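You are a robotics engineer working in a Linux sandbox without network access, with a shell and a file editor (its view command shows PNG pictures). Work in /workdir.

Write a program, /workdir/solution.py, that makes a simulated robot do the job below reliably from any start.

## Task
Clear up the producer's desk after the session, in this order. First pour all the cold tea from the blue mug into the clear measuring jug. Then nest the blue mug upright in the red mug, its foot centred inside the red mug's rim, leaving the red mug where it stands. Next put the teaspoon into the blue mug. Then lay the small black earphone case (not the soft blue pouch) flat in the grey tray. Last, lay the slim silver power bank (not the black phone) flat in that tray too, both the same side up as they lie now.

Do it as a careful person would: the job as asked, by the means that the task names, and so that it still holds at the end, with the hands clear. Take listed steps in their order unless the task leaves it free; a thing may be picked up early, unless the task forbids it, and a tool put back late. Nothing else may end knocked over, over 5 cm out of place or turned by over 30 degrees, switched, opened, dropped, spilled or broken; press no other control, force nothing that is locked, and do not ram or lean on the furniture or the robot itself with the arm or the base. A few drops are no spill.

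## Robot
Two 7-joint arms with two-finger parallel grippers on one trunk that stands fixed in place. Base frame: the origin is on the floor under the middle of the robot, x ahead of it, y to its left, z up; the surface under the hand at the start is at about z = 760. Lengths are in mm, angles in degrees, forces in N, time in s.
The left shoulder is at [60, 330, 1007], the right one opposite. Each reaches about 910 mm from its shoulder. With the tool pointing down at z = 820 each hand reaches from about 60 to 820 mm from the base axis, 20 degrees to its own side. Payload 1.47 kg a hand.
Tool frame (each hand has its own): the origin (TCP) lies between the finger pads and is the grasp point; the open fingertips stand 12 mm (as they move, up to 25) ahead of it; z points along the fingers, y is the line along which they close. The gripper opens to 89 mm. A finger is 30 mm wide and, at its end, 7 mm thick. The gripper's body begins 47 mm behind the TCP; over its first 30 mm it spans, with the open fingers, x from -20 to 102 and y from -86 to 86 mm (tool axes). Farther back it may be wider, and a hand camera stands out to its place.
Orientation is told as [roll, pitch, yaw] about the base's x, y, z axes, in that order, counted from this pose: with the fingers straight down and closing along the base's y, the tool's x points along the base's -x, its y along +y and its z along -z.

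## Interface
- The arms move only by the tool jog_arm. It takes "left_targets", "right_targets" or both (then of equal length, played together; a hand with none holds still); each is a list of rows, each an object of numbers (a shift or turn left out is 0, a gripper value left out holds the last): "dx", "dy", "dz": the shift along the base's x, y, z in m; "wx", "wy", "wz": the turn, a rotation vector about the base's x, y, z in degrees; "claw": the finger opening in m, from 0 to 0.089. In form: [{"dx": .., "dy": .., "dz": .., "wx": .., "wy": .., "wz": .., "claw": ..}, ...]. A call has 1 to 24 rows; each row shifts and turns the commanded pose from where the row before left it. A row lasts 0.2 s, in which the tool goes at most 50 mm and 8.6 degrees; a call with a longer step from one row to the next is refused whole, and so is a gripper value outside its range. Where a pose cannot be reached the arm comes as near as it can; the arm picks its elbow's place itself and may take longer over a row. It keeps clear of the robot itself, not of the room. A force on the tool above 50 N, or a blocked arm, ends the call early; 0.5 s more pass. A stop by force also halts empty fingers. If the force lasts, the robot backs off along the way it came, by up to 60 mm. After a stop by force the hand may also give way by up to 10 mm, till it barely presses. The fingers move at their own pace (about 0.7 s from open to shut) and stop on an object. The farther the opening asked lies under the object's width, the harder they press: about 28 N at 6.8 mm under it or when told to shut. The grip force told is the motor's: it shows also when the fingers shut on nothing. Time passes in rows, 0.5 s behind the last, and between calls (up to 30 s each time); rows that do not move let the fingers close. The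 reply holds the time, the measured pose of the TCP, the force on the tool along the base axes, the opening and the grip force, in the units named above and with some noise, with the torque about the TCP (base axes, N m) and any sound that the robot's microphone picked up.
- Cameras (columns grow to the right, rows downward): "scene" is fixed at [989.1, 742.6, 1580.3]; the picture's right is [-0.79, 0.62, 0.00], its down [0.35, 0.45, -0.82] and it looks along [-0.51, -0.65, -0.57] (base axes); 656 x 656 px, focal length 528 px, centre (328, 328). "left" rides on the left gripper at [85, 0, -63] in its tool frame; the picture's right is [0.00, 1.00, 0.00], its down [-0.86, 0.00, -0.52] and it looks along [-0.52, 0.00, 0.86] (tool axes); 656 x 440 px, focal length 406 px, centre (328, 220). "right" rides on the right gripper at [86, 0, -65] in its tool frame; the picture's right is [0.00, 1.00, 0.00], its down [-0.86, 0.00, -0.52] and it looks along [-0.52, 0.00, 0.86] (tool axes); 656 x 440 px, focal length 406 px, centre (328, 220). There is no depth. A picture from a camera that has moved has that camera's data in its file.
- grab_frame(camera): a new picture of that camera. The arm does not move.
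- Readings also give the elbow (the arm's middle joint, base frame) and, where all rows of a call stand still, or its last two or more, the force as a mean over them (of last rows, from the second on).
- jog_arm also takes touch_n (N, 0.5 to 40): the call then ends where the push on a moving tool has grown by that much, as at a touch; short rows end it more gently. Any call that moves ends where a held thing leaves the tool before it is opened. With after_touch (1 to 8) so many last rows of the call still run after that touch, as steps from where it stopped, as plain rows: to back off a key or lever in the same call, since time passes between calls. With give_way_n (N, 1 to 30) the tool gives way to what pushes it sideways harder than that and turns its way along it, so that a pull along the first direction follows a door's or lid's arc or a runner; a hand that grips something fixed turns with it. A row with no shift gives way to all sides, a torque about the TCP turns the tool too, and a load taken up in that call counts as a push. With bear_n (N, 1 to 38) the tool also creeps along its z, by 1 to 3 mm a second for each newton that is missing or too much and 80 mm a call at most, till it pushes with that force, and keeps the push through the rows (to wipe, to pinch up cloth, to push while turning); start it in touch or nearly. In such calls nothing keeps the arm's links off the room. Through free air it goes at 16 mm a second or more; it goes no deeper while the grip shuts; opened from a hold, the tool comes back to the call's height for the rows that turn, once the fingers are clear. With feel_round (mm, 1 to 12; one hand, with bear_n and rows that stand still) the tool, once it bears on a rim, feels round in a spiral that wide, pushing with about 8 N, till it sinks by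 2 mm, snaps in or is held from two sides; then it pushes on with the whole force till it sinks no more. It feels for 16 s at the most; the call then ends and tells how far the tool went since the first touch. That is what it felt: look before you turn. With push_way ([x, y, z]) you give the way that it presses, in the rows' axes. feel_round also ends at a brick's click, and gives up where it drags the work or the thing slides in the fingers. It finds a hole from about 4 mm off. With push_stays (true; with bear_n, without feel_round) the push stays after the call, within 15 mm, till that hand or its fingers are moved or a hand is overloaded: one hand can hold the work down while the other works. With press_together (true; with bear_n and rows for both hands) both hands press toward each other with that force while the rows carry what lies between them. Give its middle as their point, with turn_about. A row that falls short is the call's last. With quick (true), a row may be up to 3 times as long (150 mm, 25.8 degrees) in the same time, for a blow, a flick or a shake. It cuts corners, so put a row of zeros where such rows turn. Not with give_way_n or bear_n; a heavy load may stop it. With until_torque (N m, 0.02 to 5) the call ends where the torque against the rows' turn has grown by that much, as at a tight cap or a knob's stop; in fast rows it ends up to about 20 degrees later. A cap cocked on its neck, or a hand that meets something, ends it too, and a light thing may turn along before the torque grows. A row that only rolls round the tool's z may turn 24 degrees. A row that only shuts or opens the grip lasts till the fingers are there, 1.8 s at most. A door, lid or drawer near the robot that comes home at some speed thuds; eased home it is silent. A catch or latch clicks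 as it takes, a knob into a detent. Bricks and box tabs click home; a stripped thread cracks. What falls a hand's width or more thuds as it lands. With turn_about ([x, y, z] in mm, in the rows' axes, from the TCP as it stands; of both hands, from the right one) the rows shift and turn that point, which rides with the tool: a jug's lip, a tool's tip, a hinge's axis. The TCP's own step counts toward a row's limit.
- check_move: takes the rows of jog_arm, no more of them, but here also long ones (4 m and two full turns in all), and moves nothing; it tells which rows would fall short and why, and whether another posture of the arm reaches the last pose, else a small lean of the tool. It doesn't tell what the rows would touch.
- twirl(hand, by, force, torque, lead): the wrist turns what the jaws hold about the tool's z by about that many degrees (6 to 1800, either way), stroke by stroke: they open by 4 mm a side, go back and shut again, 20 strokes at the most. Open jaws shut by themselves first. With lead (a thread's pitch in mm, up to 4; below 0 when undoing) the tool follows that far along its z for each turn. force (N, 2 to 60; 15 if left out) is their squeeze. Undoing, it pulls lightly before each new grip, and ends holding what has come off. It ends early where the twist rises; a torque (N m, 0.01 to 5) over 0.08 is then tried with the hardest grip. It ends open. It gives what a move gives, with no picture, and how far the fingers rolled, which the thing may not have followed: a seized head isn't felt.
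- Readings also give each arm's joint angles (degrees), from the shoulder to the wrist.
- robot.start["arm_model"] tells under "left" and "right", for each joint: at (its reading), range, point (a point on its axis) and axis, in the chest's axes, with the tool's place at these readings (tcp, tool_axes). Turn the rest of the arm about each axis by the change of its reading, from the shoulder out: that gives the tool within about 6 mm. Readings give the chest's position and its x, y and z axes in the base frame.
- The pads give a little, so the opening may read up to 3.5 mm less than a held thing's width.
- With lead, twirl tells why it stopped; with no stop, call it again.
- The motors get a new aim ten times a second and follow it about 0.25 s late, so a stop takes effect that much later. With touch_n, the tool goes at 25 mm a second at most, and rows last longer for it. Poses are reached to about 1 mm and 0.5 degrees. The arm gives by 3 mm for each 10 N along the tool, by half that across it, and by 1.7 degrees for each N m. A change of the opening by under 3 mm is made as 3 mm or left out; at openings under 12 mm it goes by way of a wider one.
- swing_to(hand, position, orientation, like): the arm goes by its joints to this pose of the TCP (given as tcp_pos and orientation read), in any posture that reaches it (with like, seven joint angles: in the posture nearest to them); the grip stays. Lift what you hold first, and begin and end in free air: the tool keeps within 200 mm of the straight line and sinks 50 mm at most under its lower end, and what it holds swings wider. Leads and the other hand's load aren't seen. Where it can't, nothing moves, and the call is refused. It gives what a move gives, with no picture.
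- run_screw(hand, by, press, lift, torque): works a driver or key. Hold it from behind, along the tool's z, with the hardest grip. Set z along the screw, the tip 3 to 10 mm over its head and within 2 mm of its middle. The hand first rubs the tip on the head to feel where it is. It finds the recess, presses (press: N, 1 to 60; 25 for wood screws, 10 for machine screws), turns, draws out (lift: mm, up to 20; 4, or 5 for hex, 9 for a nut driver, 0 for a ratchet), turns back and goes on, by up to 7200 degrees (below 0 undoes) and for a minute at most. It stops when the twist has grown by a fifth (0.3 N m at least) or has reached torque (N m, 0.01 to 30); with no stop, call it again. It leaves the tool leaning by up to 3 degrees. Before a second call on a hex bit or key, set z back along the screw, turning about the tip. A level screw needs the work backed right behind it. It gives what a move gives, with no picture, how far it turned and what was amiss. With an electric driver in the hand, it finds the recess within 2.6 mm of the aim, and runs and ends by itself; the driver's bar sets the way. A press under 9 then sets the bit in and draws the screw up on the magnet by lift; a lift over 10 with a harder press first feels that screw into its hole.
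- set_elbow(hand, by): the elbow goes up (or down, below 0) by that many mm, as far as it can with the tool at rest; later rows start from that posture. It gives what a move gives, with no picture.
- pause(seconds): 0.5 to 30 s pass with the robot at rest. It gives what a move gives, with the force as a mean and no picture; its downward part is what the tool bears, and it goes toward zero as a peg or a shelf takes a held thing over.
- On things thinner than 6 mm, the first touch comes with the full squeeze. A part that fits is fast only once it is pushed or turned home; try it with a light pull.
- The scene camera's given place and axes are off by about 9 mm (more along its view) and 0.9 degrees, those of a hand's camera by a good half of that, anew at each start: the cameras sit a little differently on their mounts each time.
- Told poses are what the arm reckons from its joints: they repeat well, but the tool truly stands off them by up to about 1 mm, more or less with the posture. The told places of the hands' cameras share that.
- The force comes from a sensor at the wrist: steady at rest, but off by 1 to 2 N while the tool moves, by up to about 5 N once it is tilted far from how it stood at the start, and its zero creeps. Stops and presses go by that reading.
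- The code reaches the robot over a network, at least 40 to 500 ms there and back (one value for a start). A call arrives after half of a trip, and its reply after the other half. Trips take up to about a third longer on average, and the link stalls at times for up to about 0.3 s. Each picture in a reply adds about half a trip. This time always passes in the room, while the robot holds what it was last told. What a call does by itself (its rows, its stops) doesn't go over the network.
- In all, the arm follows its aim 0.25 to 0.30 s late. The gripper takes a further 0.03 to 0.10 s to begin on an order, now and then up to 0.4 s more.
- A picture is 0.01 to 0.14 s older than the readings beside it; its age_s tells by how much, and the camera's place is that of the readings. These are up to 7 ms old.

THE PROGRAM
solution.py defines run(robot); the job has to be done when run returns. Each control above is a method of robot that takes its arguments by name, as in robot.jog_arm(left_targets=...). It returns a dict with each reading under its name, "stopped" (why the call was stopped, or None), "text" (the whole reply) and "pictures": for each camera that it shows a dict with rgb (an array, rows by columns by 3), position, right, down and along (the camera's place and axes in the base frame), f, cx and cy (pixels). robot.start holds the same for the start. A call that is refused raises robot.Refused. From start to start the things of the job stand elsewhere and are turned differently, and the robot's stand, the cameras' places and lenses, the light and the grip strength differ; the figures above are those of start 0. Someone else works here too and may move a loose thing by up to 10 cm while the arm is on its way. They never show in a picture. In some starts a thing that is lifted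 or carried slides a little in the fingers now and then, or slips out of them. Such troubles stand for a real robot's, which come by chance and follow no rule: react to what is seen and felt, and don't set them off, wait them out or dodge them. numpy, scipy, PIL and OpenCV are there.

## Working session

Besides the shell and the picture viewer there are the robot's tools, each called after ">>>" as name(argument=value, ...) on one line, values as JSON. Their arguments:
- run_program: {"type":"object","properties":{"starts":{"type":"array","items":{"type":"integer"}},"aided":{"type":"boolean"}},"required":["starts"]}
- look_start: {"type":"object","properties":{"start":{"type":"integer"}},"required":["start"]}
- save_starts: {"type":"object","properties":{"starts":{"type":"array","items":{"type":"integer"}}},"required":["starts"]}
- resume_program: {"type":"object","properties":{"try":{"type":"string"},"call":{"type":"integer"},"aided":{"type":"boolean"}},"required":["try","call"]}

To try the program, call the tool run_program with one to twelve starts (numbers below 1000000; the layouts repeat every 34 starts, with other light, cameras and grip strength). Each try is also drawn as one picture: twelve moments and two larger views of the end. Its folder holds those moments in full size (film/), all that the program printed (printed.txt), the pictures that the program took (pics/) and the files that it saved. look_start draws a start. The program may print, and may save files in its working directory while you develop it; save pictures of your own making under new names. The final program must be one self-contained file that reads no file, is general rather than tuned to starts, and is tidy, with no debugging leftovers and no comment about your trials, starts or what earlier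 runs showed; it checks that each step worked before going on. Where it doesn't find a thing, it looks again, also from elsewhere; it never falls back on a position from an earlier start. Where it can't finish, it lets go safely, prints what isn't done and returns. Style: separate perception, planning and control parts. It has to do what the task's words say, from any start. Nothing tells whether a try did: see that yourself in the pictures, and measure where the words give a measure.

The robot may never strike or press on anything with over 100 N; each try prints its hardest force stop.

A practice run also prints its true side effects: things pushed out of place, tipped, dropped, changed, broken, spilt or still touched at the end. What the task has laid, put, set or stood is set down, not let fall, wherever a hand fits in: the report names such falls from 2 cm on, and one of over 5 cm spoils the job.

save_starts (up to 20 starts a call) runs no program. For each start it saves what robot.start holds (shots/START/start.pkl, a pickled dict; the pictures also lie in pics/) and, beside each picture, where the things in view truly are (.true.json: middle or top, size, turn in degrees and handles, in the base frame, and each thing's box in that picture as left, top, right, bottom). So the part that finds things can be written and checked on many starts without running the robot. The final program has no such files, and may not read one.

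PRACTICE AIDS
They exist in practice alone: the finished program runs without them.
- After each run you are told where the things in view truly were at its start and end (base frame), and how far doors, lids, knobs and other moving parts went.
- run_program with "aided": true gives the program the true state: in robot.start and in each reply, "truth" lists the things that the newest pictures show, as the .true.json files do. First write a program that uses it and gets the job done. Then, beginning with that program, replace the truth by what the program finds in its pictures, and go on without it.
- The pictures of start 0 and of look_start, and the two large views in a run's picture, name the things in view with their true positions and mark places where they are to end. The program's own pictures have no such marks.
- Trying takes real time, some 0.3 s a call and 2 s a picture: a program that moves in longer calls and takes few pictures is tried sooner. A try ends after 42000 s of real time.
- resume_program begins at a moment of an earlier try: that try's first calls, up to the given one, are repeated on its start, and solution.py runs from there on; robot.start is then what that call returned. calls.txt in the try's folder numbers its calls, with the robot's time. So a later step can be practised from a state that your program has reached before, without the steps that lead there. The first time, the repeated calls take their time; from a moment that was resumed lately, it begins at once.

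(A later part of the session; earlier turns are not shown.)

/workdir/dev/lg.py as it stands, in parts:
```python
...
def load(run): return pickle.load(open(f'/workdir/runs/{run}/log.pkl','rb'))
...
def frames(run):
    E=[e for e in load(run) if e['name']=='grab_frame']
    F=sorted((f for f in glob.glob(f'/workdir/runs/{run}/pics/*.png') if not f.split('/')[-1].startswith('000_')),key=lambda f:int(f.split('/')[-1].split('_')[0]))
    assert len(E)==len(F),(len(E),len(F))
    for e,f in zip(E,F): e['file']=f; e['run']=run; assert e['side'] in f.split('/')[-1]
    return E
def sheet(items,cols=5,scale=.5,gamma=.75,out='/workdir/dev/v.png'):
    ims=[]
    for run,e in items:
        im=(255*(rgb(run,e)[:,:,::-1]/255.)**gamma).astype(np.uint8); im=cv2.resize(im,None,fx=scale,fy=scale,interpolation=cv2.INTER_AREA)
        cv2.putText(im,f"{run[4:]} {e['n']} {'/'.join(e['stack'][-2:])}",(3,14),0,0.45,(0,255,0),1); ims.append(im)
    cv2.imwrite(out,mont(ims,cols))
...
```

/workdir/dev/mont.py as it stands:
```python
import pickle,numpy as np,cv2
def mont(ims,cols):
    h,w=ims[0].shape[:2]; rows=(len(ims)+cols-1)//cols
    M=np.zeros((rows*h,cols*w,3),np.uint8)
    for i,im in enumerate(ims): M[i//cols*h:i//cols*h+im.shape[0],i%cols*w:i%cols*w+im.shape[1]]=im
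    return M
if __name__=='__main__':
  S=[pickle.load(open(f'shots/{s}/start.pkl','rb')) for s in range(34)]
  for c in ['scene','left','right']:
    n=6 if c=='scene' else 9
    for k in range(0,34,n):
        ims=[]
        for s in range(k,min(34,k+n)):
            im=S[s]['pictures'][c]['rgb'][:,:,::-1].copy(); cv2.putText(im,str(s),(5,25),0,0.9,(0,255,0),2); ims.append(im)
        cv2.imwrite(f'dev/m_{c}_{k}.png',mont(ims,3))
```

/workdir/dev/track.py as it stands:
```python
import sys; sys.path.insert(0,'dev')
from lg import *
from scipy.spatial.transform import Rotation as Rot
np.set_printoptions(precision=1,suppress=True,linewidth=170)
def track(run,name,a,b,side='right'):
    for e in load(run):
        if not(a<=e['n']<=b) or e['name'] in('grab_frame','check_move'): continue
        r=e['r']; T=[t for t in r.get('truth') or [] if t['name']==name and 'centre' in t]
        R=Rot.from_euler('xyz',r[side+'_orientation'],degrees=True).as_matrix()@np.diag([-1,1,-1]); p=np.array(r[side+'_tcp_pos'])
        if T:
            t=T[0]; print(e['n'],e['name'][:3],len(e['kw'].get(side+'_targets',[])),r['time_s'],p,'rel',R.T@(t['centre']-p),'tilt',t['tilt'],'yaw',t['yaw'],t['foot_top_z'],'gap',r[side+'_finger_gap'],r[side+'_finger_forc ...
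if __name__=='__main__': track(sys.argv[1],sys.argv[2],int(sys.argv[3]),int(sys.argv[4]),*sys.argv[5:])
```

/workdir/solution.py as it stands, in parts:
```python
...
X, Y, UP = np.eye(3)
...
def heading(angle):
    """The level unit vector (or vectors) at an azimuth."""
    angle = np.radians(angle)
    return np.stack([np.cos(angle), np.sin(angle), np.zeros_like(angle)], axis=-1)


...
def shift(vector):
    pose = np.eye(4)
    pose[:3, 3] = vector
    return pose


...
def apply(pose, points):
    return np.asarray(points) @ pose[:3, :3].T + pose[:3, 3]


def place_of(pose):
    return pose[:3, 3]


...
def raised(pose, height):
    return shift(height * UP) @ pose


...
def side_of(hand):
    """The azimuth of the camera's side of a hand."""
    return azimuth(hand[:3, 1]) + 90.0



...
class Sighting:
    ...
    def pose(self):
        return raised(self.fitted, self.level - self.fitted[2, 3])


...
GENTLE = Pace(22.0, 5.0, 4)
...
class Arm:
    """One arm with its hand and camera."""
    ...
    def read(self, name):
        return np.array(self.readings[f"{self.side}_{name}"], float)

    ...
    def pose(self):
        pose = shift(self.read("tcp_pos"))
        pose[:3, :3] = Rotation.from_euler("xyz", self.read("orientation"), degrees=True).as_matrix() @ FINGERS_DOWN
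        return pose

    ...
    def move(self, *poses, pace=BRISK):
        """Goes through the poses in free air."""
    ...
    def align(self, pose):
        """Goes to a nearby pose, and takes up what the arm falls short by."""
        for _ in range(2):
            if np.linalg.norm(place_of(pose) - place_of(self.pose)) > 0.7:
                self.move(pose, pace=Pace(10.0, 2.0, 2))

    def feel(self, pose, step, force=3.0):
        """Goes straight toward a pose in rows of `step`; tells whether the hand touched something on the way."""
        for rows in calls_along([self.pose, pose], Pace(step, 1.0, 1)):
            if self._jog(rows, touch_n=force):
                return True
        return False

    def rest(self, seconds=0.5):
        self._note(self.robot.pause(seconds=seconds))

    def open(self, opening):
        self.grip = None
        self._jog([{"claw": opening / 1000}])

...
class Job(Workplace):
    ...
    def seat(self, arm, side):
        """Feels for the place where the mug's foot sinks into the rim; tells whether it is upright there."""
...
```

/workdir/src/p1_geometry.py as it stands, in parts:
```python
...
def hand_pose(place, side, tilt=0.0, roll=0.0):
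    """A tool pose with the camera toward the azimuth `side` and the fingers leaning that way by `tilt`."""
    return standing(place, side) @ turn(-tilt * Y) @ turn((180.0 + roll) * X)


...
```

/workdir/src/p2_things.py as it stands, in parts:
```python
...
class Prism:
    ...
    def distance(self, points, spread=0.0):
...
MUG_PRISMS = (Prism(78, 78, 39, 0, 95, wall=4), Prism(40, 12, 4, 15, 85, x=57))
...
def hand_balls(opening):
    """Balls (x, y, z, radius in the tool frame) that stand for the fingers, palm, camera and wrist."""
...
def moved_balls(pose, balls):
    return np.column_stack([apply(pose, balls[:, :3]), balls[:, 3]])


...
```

```bash
cd /workdir && cat > dev/release.py <<'EOF'
import sys,glob; sys.path.insert(0,'dev')
from lg import *
from scipy.spatial.transform import Rotation as Rot
np.set_printoptions(precision=1,suppress=True,linewidth=200)
def mugs(e): return [t for t in e['r'].get('truth') or [] if t['name']=='mug' and 'centre' in t]
def hd(a): return np.array([np.cos(np.radians(a)),np.sin(np.radians(a)),0])
for d in sorted(sum((glob.glob(f'runs/{p}*') for p in sys.argv[1:]),[])):
    run=d.split('/')[1]
    try: L=load(run)
    except Exception as x: continue
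    L=[e for e in L if e['name'] in('jog_arm','pause')]
    for i,(a,b) in enumerate(zip(L,L[1:])):
        for side in('right','left'):
            if 74<a['r'][side+'_finger_gap']<81 and a['r'][side+'_finger_force']>10 and b['r'][side+'_finger_gap']>82 and a['r'][side+'_tcp_pos'][2]>890 and len(mugs(a))==2 and mugs(b):
                A,R=mugs(a); B=mugs(b)[0]; C=(mugs(L[min(i+2,len(L)-1)]) or [B])[0]
                T=Rot.from_euler('xyz',a['r'][side+'_orientation'],degrees=True).as_matrix()@np.diag([-1,1,-1])
                out=T[:,0]*[1,1,0]; out/=np.linalg.norm(out); F=np.array([out,np.cross([0,0,1],out),[0,0,1]])
                ax=lambda t: np.array(t['centre'])-19*hd(t['yaw'])
                print(run,a['n'],'handle',round((A['yaw']-np.degrees(np.arctan2(out[1],out[0]))+180)%360-180),'off',F@(ax(A)-ax(R)),'tilt',A['tilt'],'->',B['tilt'],C['tilt'],'off',F@(ax(B)-ax(R)),'F',F@np.array(a['r'].get(side+'_mean force',a['r'][side+'_contact_force'])),'grip',a['r'][side+'_finger_gap'],a['r'][side+'_finger_force'])
EOF
python dev/release.py 009 010 011 012 015; python - <<'EOF'
import sys; sys.path.insert(0,'/workdir/dev')
from lg import *
e=[e for e in load('015_start16') if e['n']==101][0]
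print(e['r']['text']); print([t for t in e['r']['truth'] if t['name']=='mug'])
EOF
```

```text
009_start0 73 handle 134 off [-0.8  0.4 90. ] tilt 3 -> 4 4 off [-1.8  0.8 90. ] F [-1.1  0.9 -2.2] grip 78.4 27.8
009_start1 74 handle -150 off [ 0.6 -0.6 91. ] tilt 0 -> 0 0 off [ 0.6 -0.6 91. ] F [ 0.7 -0.9 -2.2] grip 78.0 27.7
010_start10 103 handle 34 off [ 0.9  0.5 95. ] tilt 5 -> 9 9 off [-3.2  0.7 94. ] F [ 0.2  0.3 -3.3] grip 78.7 24.3
010_start11 82 handle 51 off [ 0.7 -0.3 91. ] tilt 2 -> 2 2 off [ 0.3 -1.2 91. ] F [ 0.7  0.1 -2. ] grip 77.0 27.9
010_start12 95 handle -160 off [ 0.9 -0.5 91. ] tilt 2 -> 5 5 off [-0.5 -0.7 89. ] F [-0.9 -0.6  0.9] grip 78.4 26.5
010_start13 93 handle -135 off [ 0.6  0.2 91. ] tilt 1 -> 2 2 off [ 0.6  0.2 90. ] F [ 0.4  0.8 -1.8] grip 78.8 27.5
010_start2 104 handle -134 off [-0.   1.8 90. ] tilt 7 -> 16 16 off [-4.5  0.6 87. ] F [-0.7 -0.4 -2.1] grip 78.4 27.3
010_start3 103 handle 136 off [ 0.6  0.2 91. ] tilt 1 -> 2 2 off [ 0.6  0.2 90. ] F [-0.3  0.9 -1.8] grip 78.9 28.0
010_start4 89 handle 128 off [ 0.5 -0.6 93. ] tilt 6 -> 23 23 off [-6.1 -2.9 87. ] F [-0.6 -1.9 -2.2] grip 77.4 27.9
010_start5 81 handle 149 off [ 0.7 -0.9 91. ] tilt 0 -> 2 2 off [ 1.6 -1.3 90. ] F [ 0.8 -1.3 -1.5] grip 78.4 27.7
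010_start6 86 handle 133 off [-0.8  0.9 91. ] tilt 2 -> 3 3 off [-0.3 -0.4 90. ] F [ 0.4 -0.4 -2.1] grip 78.5 23.2
010_start7 84 handle -132 off [-0.5 -0.1 90. ] tilt 6 -> 7 7 off [-0.6 -1.2 89. ] F [ 0.5 -0.9 -2.1] grip 78.1 23.8
010_start8 115 handle -35 off [-28.3  -2.3  95. ] tilt 7 -> 8 8 off [-27.2  -1.3  95. ] F [ 0.7 -0.3 -1.5] grip 78.7 27.3
010_start9 73 handle -134 off [ 0.6 -0.2 92. ] tilt 0 -> 1 1 off [-0.4 -0.1 92. ] F [ 0.4 -0.4 -2.5] grip 78.5 28.2
011_start14 157 handle -46 off [-1.2  0.6 92. ] tilt 0 -> 1 1 off [-1.5 -0.  91. ] F [-0.8  0.9 -1.7] grip 78.4 27.9
011_start15 178 handle 31 off [ 0.8 -1.5 92. ] tilt 1 -> 1 1 off [ 0.2 -0.7 92. ] F [-0.1  0.  -3.2] grip 78.3 28.0
012_start14 96 handle -51 off [ 0.3  0.3 92. ] tilt 0 -> 0 0 off [-1.6  0.8 91. ] F [-1.2  0.5 -1.9] grip 77.3 28.1
012_start16 98 handle -27 off [ 0.7  1.9 92. ] tilt 1 -> 0 0 off [ 0.2  1.  92. ] F [-1.4  1.6 -1.1] grip 77.2 27.9
012_start17 95 handle 26 off [-1.5 -0.  93. ] tilt 1 -> 1 1 off [-2.4  0.4 92. ] F [-0.7 -0.3 -2.7] grip 77.2 27.0
012_start18 106 handle -46 off [-0.5 -0.4 92. ] tilt 0 -> 1 1 off [-0.5 -0.4 91. ] F [-1.4 -0.8 -4.3] grip 78.5 25.1
012_start19 96 handle -41 off [ 1.   1.1 92. ] tilt 1 -> 1 1 off [ 0.   1.1 91. ] F [-0.5  1.6 -2.1] grip 79.2 21.7
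012_start20 102 handle 44 off [ 1.3  1.1 92. ] tilt 0 -> 1 1 off [ 0.4  0.8 91. ] F [-0.7  0.3 -2.3] grip 78.8 27.9
012_start22 101 handle -164 off [ 0.2 -0.8 91. ] tilt 1 -> 3 3 off [-0.8 -0.1 90. ] F [-1.   0.2 -3.4] grip 78.8 28.1
015_start16 99 handle -165 off [ 2.5  1.3 91. ] tilt 1 -> 5 5 off [ 0.3  1.3 89. ] F [-1.3  1.4 -1.2] grip 78.4 27.7
015_start16 144 handle -138 off [ 1.3  1.7 91. ] tilt 1 -> 3 3 off [ 0.4  0.7 90. ] F [-1.1  0.5 -2.4] grip 79.0 28.2
015_start18 103 handle -49 off [ 0.4  0.4 92. ] tilt 0 -> 2 2 off [-0.9  0.1 90. ] F [-1.9 -0.6 -4.5] grip 77.3 24.8
015_start21 102 handle 166 off [ 2.1 -0.8 92. ] tilt 1 -> 1 1 off [ 1.1 -0.9 92. ] F [-0.8  1.3 -2.3] grip 78.8 24.9
015_start23 102 handle 31 off [-2.1 -0.7 92. ] tilt 1 -> 0 0 off [-2.1 -0.7 92. ] F [-0.3 -0.3 -2.6] grip 77.9 27.4
015_start24 102 handle -149 off [ 1.1  1.5 92. ] tilt 1 -> 2 2 off [ 0.   0.5 91. ] F [ 0.1  0.3 -3.7] grip 77.7 27.7
015_start25 117 handle -179 off [ 1.5 -1.5 91. ] tilt 1 -> 3 3 off [ 1.6 -0.5 90. ] F [ 0.2  0.6 -2.3] grip 76.8 20.5
time_s: 190.4
left_tcp_pos: [400.6, 374.3, 1179.7]
left_orientation: [-0.4, 31.4, -172.9]
left_contact_force: [-0.3, 0.3, -0.1]
left_mean force: [-0.23, 0.26, -0.1]
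left_torque: [-0.04, -0.03, -0.02]
left_finger_gap: 88.7
left_finger_force: 0.0
left_joint angles: [-19.3, -48.7, 6.7, 132.7, 8.8, 64.7, -7.8]
left_elbow: [-113.0, 263.0, 1240.0]
right_tcp_pos: [686.3, -7.1, 916.6]
right_orientation: [1.2, 36.9, -152.2]
right_contact_force: [-1.1, 0.8, 1.3]
right_mean force: [-1.26, 0.76, 0.66]
right_torque: [-0.13, -0.04, -0.11]
right_finger_gap: 88.7
right_finger_force: 0.0
right_joint angles: [35.2, 29.3, -8.2, 102.5, 8.9, 11.6, -6.0]
right_elbow: [218.8, -227.1, 1237.1]
right joints allow a turn about the tool's z of: [220.0, -220.0]
chest position: [-0.0, -0.1, 1007.1]
chest axes: [[1.0, 0.0, 0.0], [0.0, 1.0, 0.0], [0.0, 0.0, 1.0]]
[{'name': 'mug', 'centre': [680.0, -16.0, 897.0], 'size': [116.0, 78.0, 95.0], 'yaw': -137.0, 'tilt': 5, 'foot_top_z': [845.0, 950.0], 'handles': [[641.0, -53.0, 901.0]]}, {'name': 'mug', 'centre': [701.0, 13.0, 807.0], 'size': [116.0, 78.0, 95.0], 'yaw': 66.0, 'tilt': 0, 'foot_top_z': [760.0, 855.0], 'handles': [[724.0, 62.0, 815.0]]}]
```

```bash
cd /workdir && cat > dev/exp_seat.py <<'EOF'

def tilt(robot, arm):
    t=[t for t in arm.readings['truth'] if t['name']=='mug'][0]; return t['tilt'], t['centre']
def run(robot):
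    arm=Arm(robot,'right'); seat=arm.pose; side=side_of(seat); F=np.array([heading(side),heading(side+90),UP])
    def probe(a,b):
        spot=shift(a*F[0]+b*F[1])@seat
        arm.move(raised(arm.pose,seat[2,3]+7-arm.pose[2,3]),pace=GENTLE); arm.align(raised(spot,7)); arm.rest()
        f0=arm.read('mean force'); t0=arm.read('torque')
        arm.feel(raised(spot,-6),0.8,force=2.5); z=arm.pose[2,3]; arm.rest()
        print((a,b),np.round(F@(place_of(arm.pose)-place_of(seat)),1),round(z-seat[2,3],1),'dF',np.round(F@(arm.read('mean force')-f0),1),'dT',np.round(F@(arm.read('torque')-t0),2),tilt(robot,arm))
    for a in (0,-1.5,-3,-4.5,-6,1.5,3,4.5): probe(a,0)
    for b in (0,-1.5,-3,-4.5,-6,1.5,3,4.5): probe(0,b)
EOF
cp solution.py dev/solution_dev_backup.py; cat src/p1*.py src/p2*.py src/p3*.py src/p4*.py src/p5*.py dev/exp_seat.py > solution.py; sed -n 95,104p runs/015_start16/calls.txt | cut -c1-150
```

```text
95 183.2 s jog_arm
96 184.0 s jog_arm
97 185.0 s jog_arm
98 188.1 s jog_arm
99 189.1 s pause
100 189.2 s grab_frame
101 190.4 s jog_arm
102 192.4 s jog_arm
103 193.6 s jog_arm
104 194.7 s pause
```

>>> resume_program(try="015_start16", call=99, aided=true)

```text
start 16: the program ran to its end; ended at 298 s after 85 calls; force stops 0; side effects: tea mug is still touched; picture: runs/016_start16/film.png
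truly, at the start (base frame, mm): mug middle [451.0, -338.0, 807.0], turned -95.0 degrees; measuring jug middle [612.0, -369.0, 832.0], turned -22.0 degrees; mug middle [701.0, 13.0, 807.0], turned 65.0 degrees; teaspoon middle [317.0, -211.0, 767.0], turned -59.0 degrees; earphone case middle [297.0, 407.0, 809.0], turned 180.0 degrees; drive tray top [430.0, 30.0, 763.0], turned -90.0 degrees; slim power bank middle [565.0, 70.0, 766.0], turned 83.0 degrees
truly, at the end (base frame, mm): mug middle [681.0, -11.0, 903.0], turned -135.0 degrees; measuring jug middle [612.0, -369.0, 832.0], turned -22.0 degrees; mug middle [701.0, 13.0, 807.0], turned 66.0 degrees; teaspoon middle [317.0, -211.0, 767.0], turned -59.0 degrees; earphone case middle [297.0, 407.0, 809.0], turned 180.0 degrees; drive tray top [430.0, 30.0, 763.0], turned -90.0 degrees; slim power bank middle [565.0, 70.0, 766.0], turned 83.0 degrees; laptop lead plug middle [644.0, 108.0, 763.0], turned -100.0 degrees; drive tray middle [430.0, 30.0, 772.0], turned -90.0 degrees; computer mouse middle [821.0, 311.0, 959.0], turned 10.0 degrees; laptop lead middle [637.0, 314.0, 772.0]; keyboard tray middle [477.0, -103.0, 631.0], slid to 0.0 (shut 0.0, open 170.0); mobile phone middle [425.0, 219.0, 764.0], turned -93.0 degrees; wide screen lead middle [969.0, -32.0, 668.0]; left light bar middle [882.0, 292.0, 1091.0], turned -90.0 degrees; soft pouch middle [437.0, 526.0, 809.0]
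truly, parts that move: microphone preamp gain knob turns from 0 (shut) to 270 (open) degrees: -0 at the start, -0 to -0 on the way, -0 at the end; left light bar power key slides from 0 (shut) to 3 (open) mm: -0 at the start, -0 to -0 on the way, -0 at the end; microphone preamp pad switch turns from -7 (shut) to 7 (open) degrees: -7 at the start, -7 to -7 on the way, -7 at the end; headphone amplifier singer level knob turns from 0 (shut) to 270 (open) degrees: -0 at the start, -0 to -0 on the way, -0 at the end; headphone amplifier drums level knob turns from 0 (shut) to 270 (open) degrees: -0 at the start, -0 to -0 on the way, -0 at the end; wide screen power key slides from 0 (shut) to 3 (open) mm: -0 at the start, -0 to -0 on the way, -0 at the end; headphone amplifier guest level knob turns from 0 (shut) to 270 (open) degrees: -0 at the start, -0 to -0 on the way, -0 at the end; keyboard tray slides from 0 (shut) to 170 (open) mm: 0 at the start, 0 to 0 on the way, 0 at the end
(0, 0) [-0.3  0.4  0. ] -0.3 dF [-0.9  0.2  0.5] dT [0.02 0.04 0.  ] (1, [682.0, -15.0, 899.0])
(-1.5, 0) [-1.4  0.1 -0.4] -0.4 dF [-0.2  0.2  0.5] dT [0.02 0.02 0.01] (1, [681.0, -15.0, 899.0])
(-3, 0) [-2.8 -0.2  0. ] -0.1 dF [1.1 0.2 0.8] dT [-0.   -0.07 -0.01] (1, [680.0, -16.0, 899.0])
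(-4.5, 0) [-3.8 -0.1  0.1] 0.0 dF [1.2 0.1 0.9] dT [-0.   -0.05 -0.02] (1, [679.0, -17.0, 899.0])
(-6, 0) [-5.5  0.5  0.6] 0.5 dF [ 1.1 -0.2  1. ] dT [ 0.02 -0.07  0.  ] (1, [677.0, -17.0, 900.0])
(1.5, 0) [2.2 0.1 3.3] 3.2 dF [-0.3 -0.1  0.4] dT [ 0.01 -0.    0.02] (1, [685.0, -14.0, 902.0])
(3, 0) [3.4 0.3 3.3] 3.3 dF [-0.2  0.1  0.6] dT [ 0.04 -0.    0.01] (1, [686.0, -14.0, 902.0])
(4.5, 0) [ 5.1 -0.7  3.4] 3.3 dF [-0.5 -0.3  0.7] dT [-0.02  0.03 -0.01] (1, [688.0, -14.0, 902.0])
(0, 0) [-0.1  0.   0.7] 0.5 dF [-0.9  0.1  0.4] dT [0.01 0.02 0.01] (1, [682.0, -15.0, 899.0])
(0, -1.5) [-0.  -2.5  3. ] 3.2 dF [-0.   0.   0.4] dT [-0.   -0.02  0.  ] (1, [684.0, -18.0, 902.0])
(0, -3) [ 0.7 -2.3  3.2] 3.2 dF [-0.2 -0.1  1.2] dT [-0.03  0.   -0.01] (1, [684.0, -17.0, 902.0])
(0, -4.5) [ 0.5 -5.1  3.7] 3.7 dF [-0.1  0.   0.7] dT [-0.    0.01  0.  ] (1, [685.0, -20.0, 902.0])
(0, -6) [ 0.1 -5.5  3.8] 3.8 dF [-0.  -0.   0.8] dT [0.   0.03 0.  ] (1, [685.0, -20.0, 902.0])
(0, 1.5) [0.4 1.9 0.9] 0.7 dF [-0.8 -0.1  0.5] dT [-0.02  0.03 -0.02] (1, [682.0, -14.0, 900.0])
(0, 3) [0.7 3.1 3.6] 3.3 dF [-0.1  0.   0.7] dT [ 0.04 -0.05  0.  ] (1, [682.0, -12.0, 902.0])
(0, 4.5) [0.2 4.6 3.9] 3.9 dF [-0.  -0.   0.5] dT [0.   0.01 0.01] (1, [681.0, -11.0, 903.0])
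```

```bash
cd /workdir && cp dev/solution_dev_backup.py solution.py && cat > dev/nesterr.py <<'EOF'
import sys,glob; sys.path.insert(0,'dev')
from lg import *
for f in('p1_geometry','p2_things'): exec(open(f'src/{f}.py').read())
np.set_printoptions(precision=1,suppress=True,linewidth=200,sign=' ')
for d in sorted(sum((glob.glob(f'runs/{p}*') for p in sys.argv[1:]),[])):
    run=d.split('/')[1]
    for e in load(run):
        if e['name']=='grab_frame' and e['stack'][-1] in('seat','nest') and e['grip'] and 'blue mug' in e['true']:
            s=side_of(e['hand']); F=np.array([heading(s),heading(s+90),UP])
            h=[r for w,r in e['finds'] if w=='held'][0]
            if h is None: print(run,'none'); continue
            t,tl=e['true']['blue mug']; mid=apply(h,47.3*UP); tm=place_of(t)+47.3*UP
            print(run,e['n'],e['stack'][-1],'red err',(F@(place_of(e['world']['red mug'])-place_of(e['known']['red mug'][0])))[:2],'held mid err',F@(mid-tm),'lean est',np.degrees(F@h[:3,2])[:2],'true',tl,'foot-red est',(F@(place_of(h)-place_of(e['world']['red mug'])))[:2])
EOF
python dev/nesterr.py 012 015
```

```text
012_start14 89 nest red err [ 0.8 -1.4] held mid err [ 0.9 -1.1  1.3] lean est [-0.3 -0.1] true 0 foot-red est [-0.8  0.4]
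012_start14 97 seat red err [ 0.8 -1.4] held mid err [ 0.5 -1.7  0.8] lean est [ 0.1 -0.2] true 0 foot-red est [-0.   0.2]
012_start16 91 nest red err [ 2.7  0.3] held mid err [ 0.8 -0.9  0.3] lean est [ 1.7 -0. ] true 1 foot-red est [-2.8 -0.5]
012_start16 99 seat red err [ 2.5  0.6] held mid err [ 1.  -1.6 -0.2] lean est [ 0.2  0. ] true 1 foot-red est [-0.9 -0.2]
012_start17 89 nest red err [ 0.5  0.2] held mid err [ 0.8  0.5 -0.3] lean est [-0.  -0.3] true 1 foot-red est [-1.   0.3]
012_start17 96 seat red err [ 0.5  0.2] held mid err [ 1.4  0.2  0. ] lean est [-0.1 -0.2] true 1 foot-red est [-0.5  0.1]
012_start18 99 nest red err [ 0.9 -1.3] held mid err [ 0.7 -1.6  1.3] lean est [ 0.1  0.2] true 1 foot-red est [-0.8 -0.9]
012_start18 107 seat red err [ 0.9 -1.3] held mid err [ 0.9 -1.   0.7] lean est [ 0.4 -0.4] true 0 foot-red est [-0.9  0.2]
012_start19 89 nest red err [ 2.   1.4] held mid err [ 1.   1.2  0.3] lean est [-0.2  0.1] true 1 foot-red est [-0.8 -0.2]
012_start19 97 seat red err [ 2.   1.4] held mid err [ 0.5  0.5  0.2] lean est [-0.  0.] true 1 foot-red est [-0.4  0.1]
012_start20 94 nest red err [ 4.1  0.8] held mid err [ 2.6 -0.1  1. ] lean est [ 0.2  0.2] true 1 foot-red est [-1.3 -0.2]
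012_start20 103 seat red err [ 4.   0.8] held mid err [ 2.6 -0.2  0.4] lean est [ 0.5 -0.5] true 0 foot-red est [-0.5  0.5]
012_start22 93 nest red err [-1.   2.6] held mid err [-1.   2.9 -2.5] lean est [ 0.1 -0.2] true 1 foot-red est [ 0.4  0.6]
012_start22 102 seat red err [-1.   2.6] held mid err [-0.3  2.5 -1.4] lean est [ 0.2  0.1] true 1 foot-red est [ 0.7 -1. ]
015_start16 93 nest red err [ 2.4  0.2] held mid err [-0.5 -0.3  1.1] lean est [-0.2 -0.3] true 1 foot-red est [ 0.3 -0.5]
015_start16 100 seat red err [ 1.3  0.9] held mid err [-0.8 -0.4  1.2] lean est [-0.2  0.1] true 1 foot-red est [ 0.5 -0. ]
015_start16 136 nest red err [ 2.4  1.8] held mid err [ 1.   0.1 -0.3] lean est [-0.   0.4] true 1 foot-red est [-0.1 -0.2]
015_start16 145 seat red err [ 2.4  1.8] held mid err [ 1.4 -0.5 -0.1] lean est [-0.1 -0.4] true 1 foot-red est [ 0.4 -0.3]
015_start18 96 nest red err [ 1.1 -0.9] held mid err [ 0.3 -1.2  1.5] lean est [-0.2 -0.1] true 0 foot-red est [-0.7 -0.6]
015_start18 104 seat red err [ 1.1 -0.9] held mid err [ 0.5 -2.2  1.6] lean est [ 0.  -0.1] true 0 foot-red est [-0.2 -0.8]
015_start21 94 nest red err [ 2.2 -1.1] held mid err [ 0.2  0.5 -0.3] lean est [-0.1  0. ] true 1 foot-red est [ 0.1 -0.2]
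015_start21 103 seat red err [ 2.2 -1.2] held mid err [-0.6  0.5 -0.1] lean est [-0.  0.] true 1 foot-red est [-0.7 -0.2]
015_start23 95 nest red err [ 0.3  0.6] held mid err [ 1.7  1.5 -0.3] lean est [ 0.1  0.1] true 1 foot-red est [-1.2  1.1]
015_start23 103 seat red err [ 0.3  0.6] held mid err [ 2.4  1.1 -0.2] lean est [ 0.2  0.1] true 1 foot-red est [-0.2 -0.3]
015_start24 95 nest red err [-0.1 -0.1] held mid err [-1.9 -1.5 -1.4] lean est [-0.3  0.1] true 1 foot-red est [ 0.2 -1.2]
015_start24 103 seat red err [-0.1 -0.1] held mid err [-1.3 -1.3 -1. ] lean est [ 0.1  0. ] true 1 foot-red est [-0.2  0.3]
015_start25 111 nest red err [ 0.9 -0.7] held mid err [-1.1  0.5  0.1] lean est [ 0.1 -0.4] true 0 foot-red est [-0.6  0. ]
015_start25 118 seat red err [ 0.9 -0.7] held mid err [-1.1  0.5  0.9] lean est [-0.4  0. ] true 1 foot-red est [-0.2 -0.3]
```

```bash
cd /workdir && cat > dev/exp_seat.py <<'EOF'

def tilt(robot, arm):
    t=[t for t in arm.readings['truth'] if t['name']=='mug'][0]; return t['tilt'], t['centre']
def run(robot):
    arm=Arm(robot,'right'); seat=arm.pose; side=side_of(seat); F=np.array([heading(side),heading(side+90),UP])
    def probe(off):
        spot=shift(off)@seat
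        arm.move(raised(arm.pose,seat[2,3]+8-arm.pose[2,3]),pace=GENTLE); arm.align(raised(spot,8)); arm.rest()
        f0=arm.read('mean force'); t0=arm.read('torque')
        arm.feel(raised(spot,-6),0.8,force=2.5); z=arm.pose[2,3]; arm.rest(); push=arm.read('mean force')-f0
        print(np.round(F@off,1),np.round(F@(place_of(arm.pose)-place_of(seat)),1),'dF',np.round(F@push,1),tilt(robot,arm))
        return push*[1,1,0]
    off=np.zeros(3)
    for _ in range(4):
        push=probe(off)
        if np.linalg.norm(push)<0.45: break
        off=(place_of(arm.pose)-place_of(seat))*[1,1,0]+1.4*push/np.linalg.norm(push)
    arm.open(89); arm.rest(); print('released',tilt(robot,arm))
    arm.move(raised(arm.pose,70),pace=GENTLE)
EOF
cat src/p1*.py src/p2*.py src/p3*.py src/p4*.py src/p5*.py dev/exp_seat.py > solution.py
```

```text
(no output)
```

>>> resume_program(try="015_start16", call=99, aided=true)

```text
start 16: the program ran to its end; ended at 223 s after 23 calls; force stops 0; side effects: none; picture: runs/017_start16/film.png
truly, at the start (base frame, mm): mug middle [451.0, -338.0, 807.0], turned -95.0 degrees; measuring jug middle [612.0, -369.0, 832.0], turned -22.0 degrees; mug middle [701.0, 13.0, 807.0], turned 65.0 degrees; teaspoon middle [317.0, -211.0, 767.0], turned -59.0 degrees; earphone case middle [297.0, 407.0, 809.0], turned 180.0 degrees; drive tray top [430.0, 30.0, 763.0], turned -90.0 degrees; slim power bank middle [565.0, 70.0, 766.0], turned 83.0 degrees
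truly, at the end (base frame, mm): mug middle [680.0, -16.0, 898.0], turned -137.0 degrees; measuring jug middle [612.0, -369.0, 832.0], turned -22.0 degrees; mug middle [701.0, 13.0, 807.0], turned 65.0 degrees; teaspoon middle [317.0, -211.0, 767.0], turned -59.0 degrees; earphone case middle [297.0, 407.0, 809.0], turned 180.0 degrees; drive tray top [430.0, 30.0, 763.0], turned -90.0 degrees; slim power bank middle [565.0, 70.0, 766.0], turned 83.0 degrees; laptop lead plug middle [644.0, 108.0, 763.0], turned -100.0 degrees; drive tray middle [430.0, 30.0, 772.0], turned -90.0 degrees; computer mouse middle [821.0, 311.0, 959.0], turned 10.0 degrees; left light bar middle [882.0, 292.0, 1091.0], turned -90.0 degrees; laptop lead middle [637.0, 314.0, 772.0]; soft pouch middle [437.0, 526.0, 809.0]; mobile phone middle [425.0, 219.0, 764.0], turned -93.0 degrees; padded laptop sleeve middle [415.0, 497.0, 777.0], turned -89.0 degrees; wide screen lead middle [969.0, -32.0, 668.0]
[0. 0. 0.] [-0.7  0.4 -0.2] dF [-0.8  0.4  0.5] (1, [681.0, -15.0, 899.0])
[-2.   0.9  0. ] [-1.5  1.2 -0.4] dF [ 0.5 -0.8  0.9] (1, [680.0, -15.0, 899.0])
[-0.8  0.   0. ] [-0.9  0.4 -0.4] dF [-0.5  0.2  0.4] (1, [681.0, -15.0, 899.0])
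[-2.2  1.   0. ] [-2.6  0.8  0.3] dF [ 0.9 -0.4  0.9] (1, [679.0, -15.0, 900.0])
released (2, [680.0, -16.0, 898.0])
```

>>> resume_program(try="015_start25", call=117, aided=true)

```text
start 25: the program ran to its end; ended at 242 s after 18 calls; force stops 0; side effects: none; picture: runs/018_start25/film.png
truly, at the start (base frame, mm): mug middle [589.0, -342.0, 807.0], turned -116.0 degrees; measuring jug middle [744.0, -265.0, 832.0], turned 77.0 degrees; mug middle [786.0, -76.0, 807.0], turned -2.0 degrees; teaspoon middle [460.0, -70.0, 767.0], turned 96.0 degrees; earphone case middle [471.0, 434.0, 809.0], turned -173.0 degrees; drive tray top [580.0, 30.0, 763.0], turned -90.0 degrees; slim power bank middle [761.0, 28.0, 766.0], turned -118.0 degrees
truly, at the end (base frame, mm): mug middle [755.0, -88.0, 898.0], turned -134.0 degrees; measuring jug middle [744.0, -265.0, 832.0], turned 77.0 degrees; mug middle [786.0, -76.0, 807.0], turned -2.0 degrees; teaspoon middle [460.0, -70.0, 767.0], turned 96.0 degrees; earphone case middle [471.0, 434.0, 809.0], turned -173.0 degrees; drive tray top [580.0, 30.0, 763.0], turned -90.0 degrees; slim power bank middle [761.0, 28.0, 766.0], turned -118.0 degrees; laptop lead plug middle [794.0, 109.0, 763.0], turned -100.0 degrees; drive tray middle [580.0, 30.0, 772.0], turned -90.0 degrees; keyboard tray middle [627.0, -103.0, 631.0], slid to 0.0 (shut 0.0, open 170.0); mobile phone middle [575.0, 219.0, 764.0], turned -93.0 degrees; soft pouch middle [587.0, 526.0, 809.0]; computer mouse middle [971.0, 311.0, 959.0], turned 10.0 degrees
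truly, parts that move: keyboard tray slides from 0 (shut) to 170 (open) mm: 0 at the start, 0 to 0 on the way, 0 at the end; headphone amplifier singer level knob turns from 0 (shut) to 270 (open) degrees: -0 at the start, -0 to -0 on the way, -0 at the end; headphone amplifier drums level knob turns from 0 (shut) to 270 (open) degrees: -0 at the start, -0 to -0 on the way, -0 at the end; headphone amplifier guest level knob turns from 0 (shut) to 270 (open) degrees: -0 at the start, -0 to -0 on the way, -0 at the end
[0. 0. 0.] [ 0.4  0.7 -0.4] dF [0.1 0.8 0.7] (1, [756.0, -88.0, 899.0])
[0.6 2.1 0. ] [ 0.6  1.5 -0.6] dF [-0.5 -0.2  0.3] (1, [755.0, -87.0, 899.0])
[-0.7  0.9  0. ] [ 0.2  1.6 -0.7] dF [0.1 0.2 0.4] (1, [755.0, -88.0, 899.0])
released (2, [755.0, -88.0, 898.0])
```

>>> resume_program(try="015_start24", call=102, aided=true)

```text
start 24: the program ran to its end; ended at 261 s after 19 calls; force stops 0; side effects: none; picture: runs/019_start24/film.png
truly, at the start (base frame, mm): mug middle [455.0, -275.0, 807.0], turned -72.0 degrees; measuring jug middle [747.0, -387.0, 832.0], turned -98.0 degrees; mug middle [750.0, -106.0, 807.0], turned 97.0 degrees; teaspoon middle [402.0, -161.0, 767.0], turned 4.0 degrees; earphone case middle [350.0, 445.0, 809.0], turned -149.0 degrees; drive tray top [480.0, 30.0, 763.0], turned -90.0 degrees; slim power bank middle [642.0, -21.0, 766.0], turned 88.0 degrees
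truly, at the end (base frame, mm): mug middle [739.0, -138.0, 898.0], turned -134.0 degrees; measuring jug middle [747.0, -387.0, 832.0], turned -98.0 degrees; mug middle [750.0, -107.0, 807.0], turned 97.0 degrees; teaspoon middle [402.0, -161.0, 767.0], turned 4.0 degrees; earphone case middle [350.0, 445.0, 809.0], turned -149.0 degrees; drive tray top [480.0, 30.0, 763.0], turned -90.0 degrees; slim power bank middle [642.0, -21.0, 766.0], turned 88.0 degrees; laptop lead plug middle [694.0, 108.0, 763.0], turned -100.0 degrees; drive tray middle [480.0, 30.0, 772.0], turned -90.0 degrees; right light bar power key middle [894.0, -492.0, 960.0], slid to -0.0 (shut 0.0, open 3.0); wide screen power key middle [996.0, -407.0, 854.0], slid to -0.0 (shut 0.0, open 3.0); right light bar middle [912.0, -492.0, 1091.0], turned -90.0 degrees; soft pouch middle [487.0, 526.0, 809.0]; keyboard tray middle [527.0, -103.0, 631.0], slid to 0.0 (shut 0.0, open 170.0); microphone preamp gain knob middle [851.0, -521.0, 875.0], turned to -0.0 degrees (shut 0.0, open 270.0); padded laptop sleeve middle [465.0, 497.0, 777.0], turned -89.0 degrees
truly, parts that move: right light bar power key slides from 0 (shut) to 3 (open) mm: -0 at the start, -0 to -0 on the way, -0 at the end; microphone preamp gain knob turns from 0 (shut) to 270 (open) degrees: -0 at the start, -0 to -0 on the way, -0 at the end; microphone preamp pad switch turns from -7 (shut) to 7 (open) degrees: -7 at the start, -7 to -7 on the way, -7 at the end; headphone amplifier singer level knob turns from 0 (shut) to 270 (open) degrees: -0 at the start, -0 to -0 on the way, -0 at the end; headphone amplifier drums level knob turns from 0 (shut) to 270 (open) degrees: -0 at the start, -0 to -0 on the way, -0 at the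 end; keyboard tray slides from 0 (shut) to 170 (open) mm: 0 at the start, 0 to 0 on the way, 0 at the end; wide screen power key slides from 0 (shut) to 3 (open) mm: -0 at the start, -0 to -0 on the way, -0 at the end; headphone amplifier guest level knob turns from 0 (shut) to 270 (open) degrees: -0 at the start, -0 to -0 on the way, -0 at the end
[0. 0. 0.] [ 0.2 -0.2  0. ] dF [-0.5  0.2  0.4] (1, [740.0, -137.0, 899.0])
[-1.1  0.4  0. ] [-0.6  0.6 -0.1] dF [ 0.  -0.8  0.6] (1, [739.0, -137.0, 899.0])
[-0.5 -0.8  0. ] [-1.2 -0.7  0. ] dF [0.  0.2 0.3] (1, [739.0, -138.0, 899.0])
released (2, [739.0, -138.0, 898.0])
```

```bash
cd /workdir && cp dev/solution_dev_backup.py solution.py && python dev/lg.py c 015_start25 50 82 | cut -c1-170; python dev/track.py 015_start25 mug 58 64 | cut -c1-170; python dev/lg.py s 015_start21 128 200
```

```text
50 jog r 11 109.2 [557.6, -325.1, 1135.8] J [1, -19, 0, 121, -1, 47, 1] el 1301 F [-0.1, -0.4, -0.4] g 88.7 
51 pau r 0 110.4 [557.7, -325.4, 1135.2] J [1, -19, 0, 121, -1, 47, 1] el 1301 F [-0.17, -0.41, -0.33] g 88.7 
54 jog r 1 113.1 [557.7, -325.4, 1135.2] J [1, -19, 0, 121, -1, 47, 1] el 1301 F [-0.11, -0.43, -0.32] g 88.7 
55 jog r 6 114.9 [588.3, -328.7, 951.7] J [25, -4, -23, 138, 51, 10, -63] el 1303 F [0.3, -0.4, -0.2] g 88.7 
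56 pau r 0 116.0 [588.2, -328.6, 951.8] J [25, -4, -22, 138, 50, 10, -62] el 1303 F [-0.05, -0.44, -0.18] g 88.7 
58 jog r 4 117.6 [588.7, -328.9, 891.2] J [26, 6, -22, 134, 86, 9, -93] el 1294 F [0.1, -0.5, 0.2] g 88.7 
59 pau r 0 118.7 [588.2, -328.5, 890.8] J [26, 6, -22, 134, 86, 9, -93] el 1294 F [0.07, -0.39, -0.25] g 88.7 
61 jog r 17 123.0 [588.7, -329.4, 836.3] J [25, 15, -22, 131, 110, 12, -115] el 1278 F [0.1, -0.1, 0.0] g 88.7 T
62 jog r 1 123.9 [588.3, -328.9, 836.6] J [25, 14, -22, 131, 110, 12, -115] el 1278 F [0.16, -0.49, 0.04] g 88.7 
63 jog r 7 125.9 [588.2, -329.1, 907.1] J [26, 3, -22, 136, 77, 8, -84] el 1297 F [0.0, -0.3, -0.2] g 88.7 
64 jog r 3 127.1 [588.3, -329.0, 954.6] J [24, -5, -21, 139, 48, 10, -58] el 1303 F [-0.1, -0.3, -0.3] g 88.7 
65 jog r 7 129.2 [530.4, -348.2, 1179.7] J [-1, -24, -1, 118, 0, 55, 1] el 1296 F [0.1, -0.3, -0.3] g 88.7 
66 jog r 9 131.6 [577.6, -360.2, 1134.5] J [11, 0, -27, 96, 31, 78, -82] el 1300 F [0.0, -0.4, -0.3] g 88.7 
67 pau r 0 132.7 [578.0, -360.1, 1135.0] J [11, 0, -27, 96, 31, 78, -82] el 1300 F [-0.15, -0.03, 0.16] g 88.7 
70 jog r 1 135.2 [578.0, -360.1, 1135.0] J [11, 0, -27, 96, 31, 78, -82] el 1300 F [-0.13, -0.03, 0.11] g 88.7 
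71 jog r 6 137.0 [591.8, -334.4, 951.5] J [10, 7, -24, 119, 53, 56, -107] el 1292 F [-0.2, -0.1, 0.2] g 88.7 
72 pau r 0 138.1 [591.9, -334.0, 951.0] J [10, 7, -24, 119, 53, 55, -107] el 1292 F [0.14, -0.01, 0.03] g 88.7 
74 jog r 4 139.8 [592.2, -334.3, 890.3] J [9, 14, -23, 121, 60, 53, -116] el 1280 F [0.1, -0.2, 0.1] g 88.7 
75 pau r 0 140.8 [592.3, -334.0, 891.1] J [9, 14, -23, 121, 60, 53, -115] el 1280 F [0.05, 0.02, 0.05] g 88.7 
77 jog r 1 141.9 [592.7, -335.0, 890.9] J [9, 14, -23, 120, 60, 53, -115] el 1280 F [0.1, 0.0, 0.0] g 88.7 
78 jog r 17 146.0 [592.4, -335.1, 824.2] J [9, 22, -23, 121, 70, 51, -126] el 1259 F [0.1, -0.1, 0.2] g 88.7 
79 jog r 1 147.4 [592.3, -334.8, 824.6] J [9, 22, -23, 121, 70, 51, -126] el 1259 F [-0.68, 0.5, 0.62] g 77.2 
80 pau r 0 148.4 [592.3, -334.9, 824.6] J [9, 22, -23, 121, 70, 51, -126] el 1259 F [-0.9, 1.24, 0.86] g 77.2 
81 jog r 4 149.9 [592.1, -335.1, 854.9] J [10, 18, -24, 121, 66, 52, -121] el 1270 F [0.1, 0.0, -3.7] g 77.2 
58 jog 4 117.6 [ 588.7 -328.9  891.2] rel [-56.6  12.8  62.4] tilt 0 yaw -116.0 [760.0, 855.0] gap 88.7 0.1 Tq [56.2 13.5  8. ] 
59 pau 0 118.7 [ 588.2 -328.5  890.8] rel [-56.1  13.3  62.3] tilt 0 yaw -116.0 [760.0, 855.0] gap 88.7 0.0 Tq [44.7 30.  -1.7] 
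61 jog 17 123.0 [ 588.7 -329.4  836.3] rel [-21.2  12.2  20.5] tilt 0 yaw -117.0 [760.0, 855.0] gap 88.7 0.2 Tq [14.8  5.4 12.4] T
62 jog 1 123.9 [ 588.3 -328.9  836.6] rel [-21.2  12.8  20.9] tilt 0 yaw -117.0 [760.0, 855.0] gap 88.7 0.0 Tq [53.1 20.5 -7.7] 
63 jog 7 125.9 [ 588.2 -329.1  907.1] rel [-66.3  12.8  75. ] tilt 0 yaw -117.0 [760.0, 855.0] gap 88.7 0.0 Tq [37.2 42.4 18. ] 
64 jog 3 127.1 [ 588.3 -329.   954.6] rel [-96.8  12.9 111.4] tilt 0 yaw -117.0 [760.0, 855.0] gap 88.7 0.1 Tq [41.5 52.   8.6] 
```

View /workdir/dev/v.png

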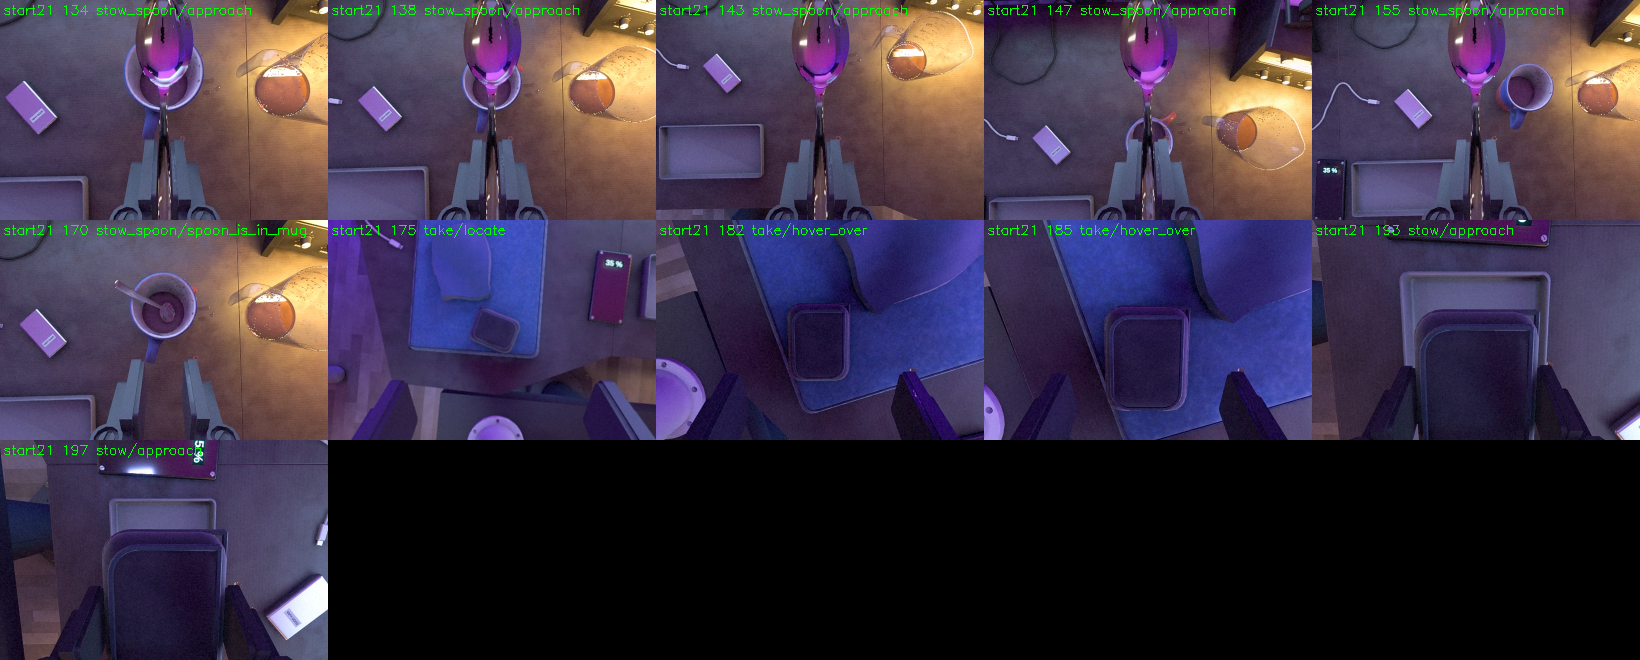

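```bash
cd /workdir && cat > dev/t.py <<'EOF'
import sys; sys.path.insert(0,'dev')
for f in('p1_geometry','p2_things','p4_planning'): exec(open(f'src/{f}.py').read())
for tilt in (40,50):
  for handle in (35,45,55,120,135,140,145,150,155,165,180):
    h=hand_pose((95 - 30) * UP - (tilt - 22) / 2 * heading(-handle), -handle, tilt)
    g=[]
    for op in (89,78):
        c=moved_balls(h,hand_balls(op)); g.append((MUG_PRISMS[1].distance(c[:,:3])-c[:,3]).min())
    print(tilt,handle,np.round(g,1))
from lg import *
ims=[]
for s in (16,18,21,23,24,25):
    E=[e for e in frames(f'015_start{s}') if e['stack'][-1]=='spoon_is_in_mug']
    ims.append((f'015_start{s}',E[0]))
sheet(ims,3,1.0,.7)
EOF
python dev/t.py
```

```text
40 35 [28.4 23.1]
40 45 [21.4 16.2]
40 55 [14.2  9.1]
40 120 [ -9.7 -12.6]
40 135 [ 0.8 -1.2]
40 140 [6.2 3.7]
40 145 [11.5  8.5]
40 150 [16.2 12.8]
40 155 [17.8 16.6]
40 165 [18.2 18.2]
40 180 [17.8 17.8]
50 35 [32.8 27.2]
50 45 [25.8 20.5]
50 55 [18.7 13.5]
50 120 [-10.3 -10.2]
50 135 [-5.  -6.7]
50 140 [ 1.  -1.2]
50 145 [6.8 4.1]
50 150 [9.1 9.1]
50 155 [8.3 8.3]
50 165 [8.4 8.4]
50 180 [8.1 8.1]
```

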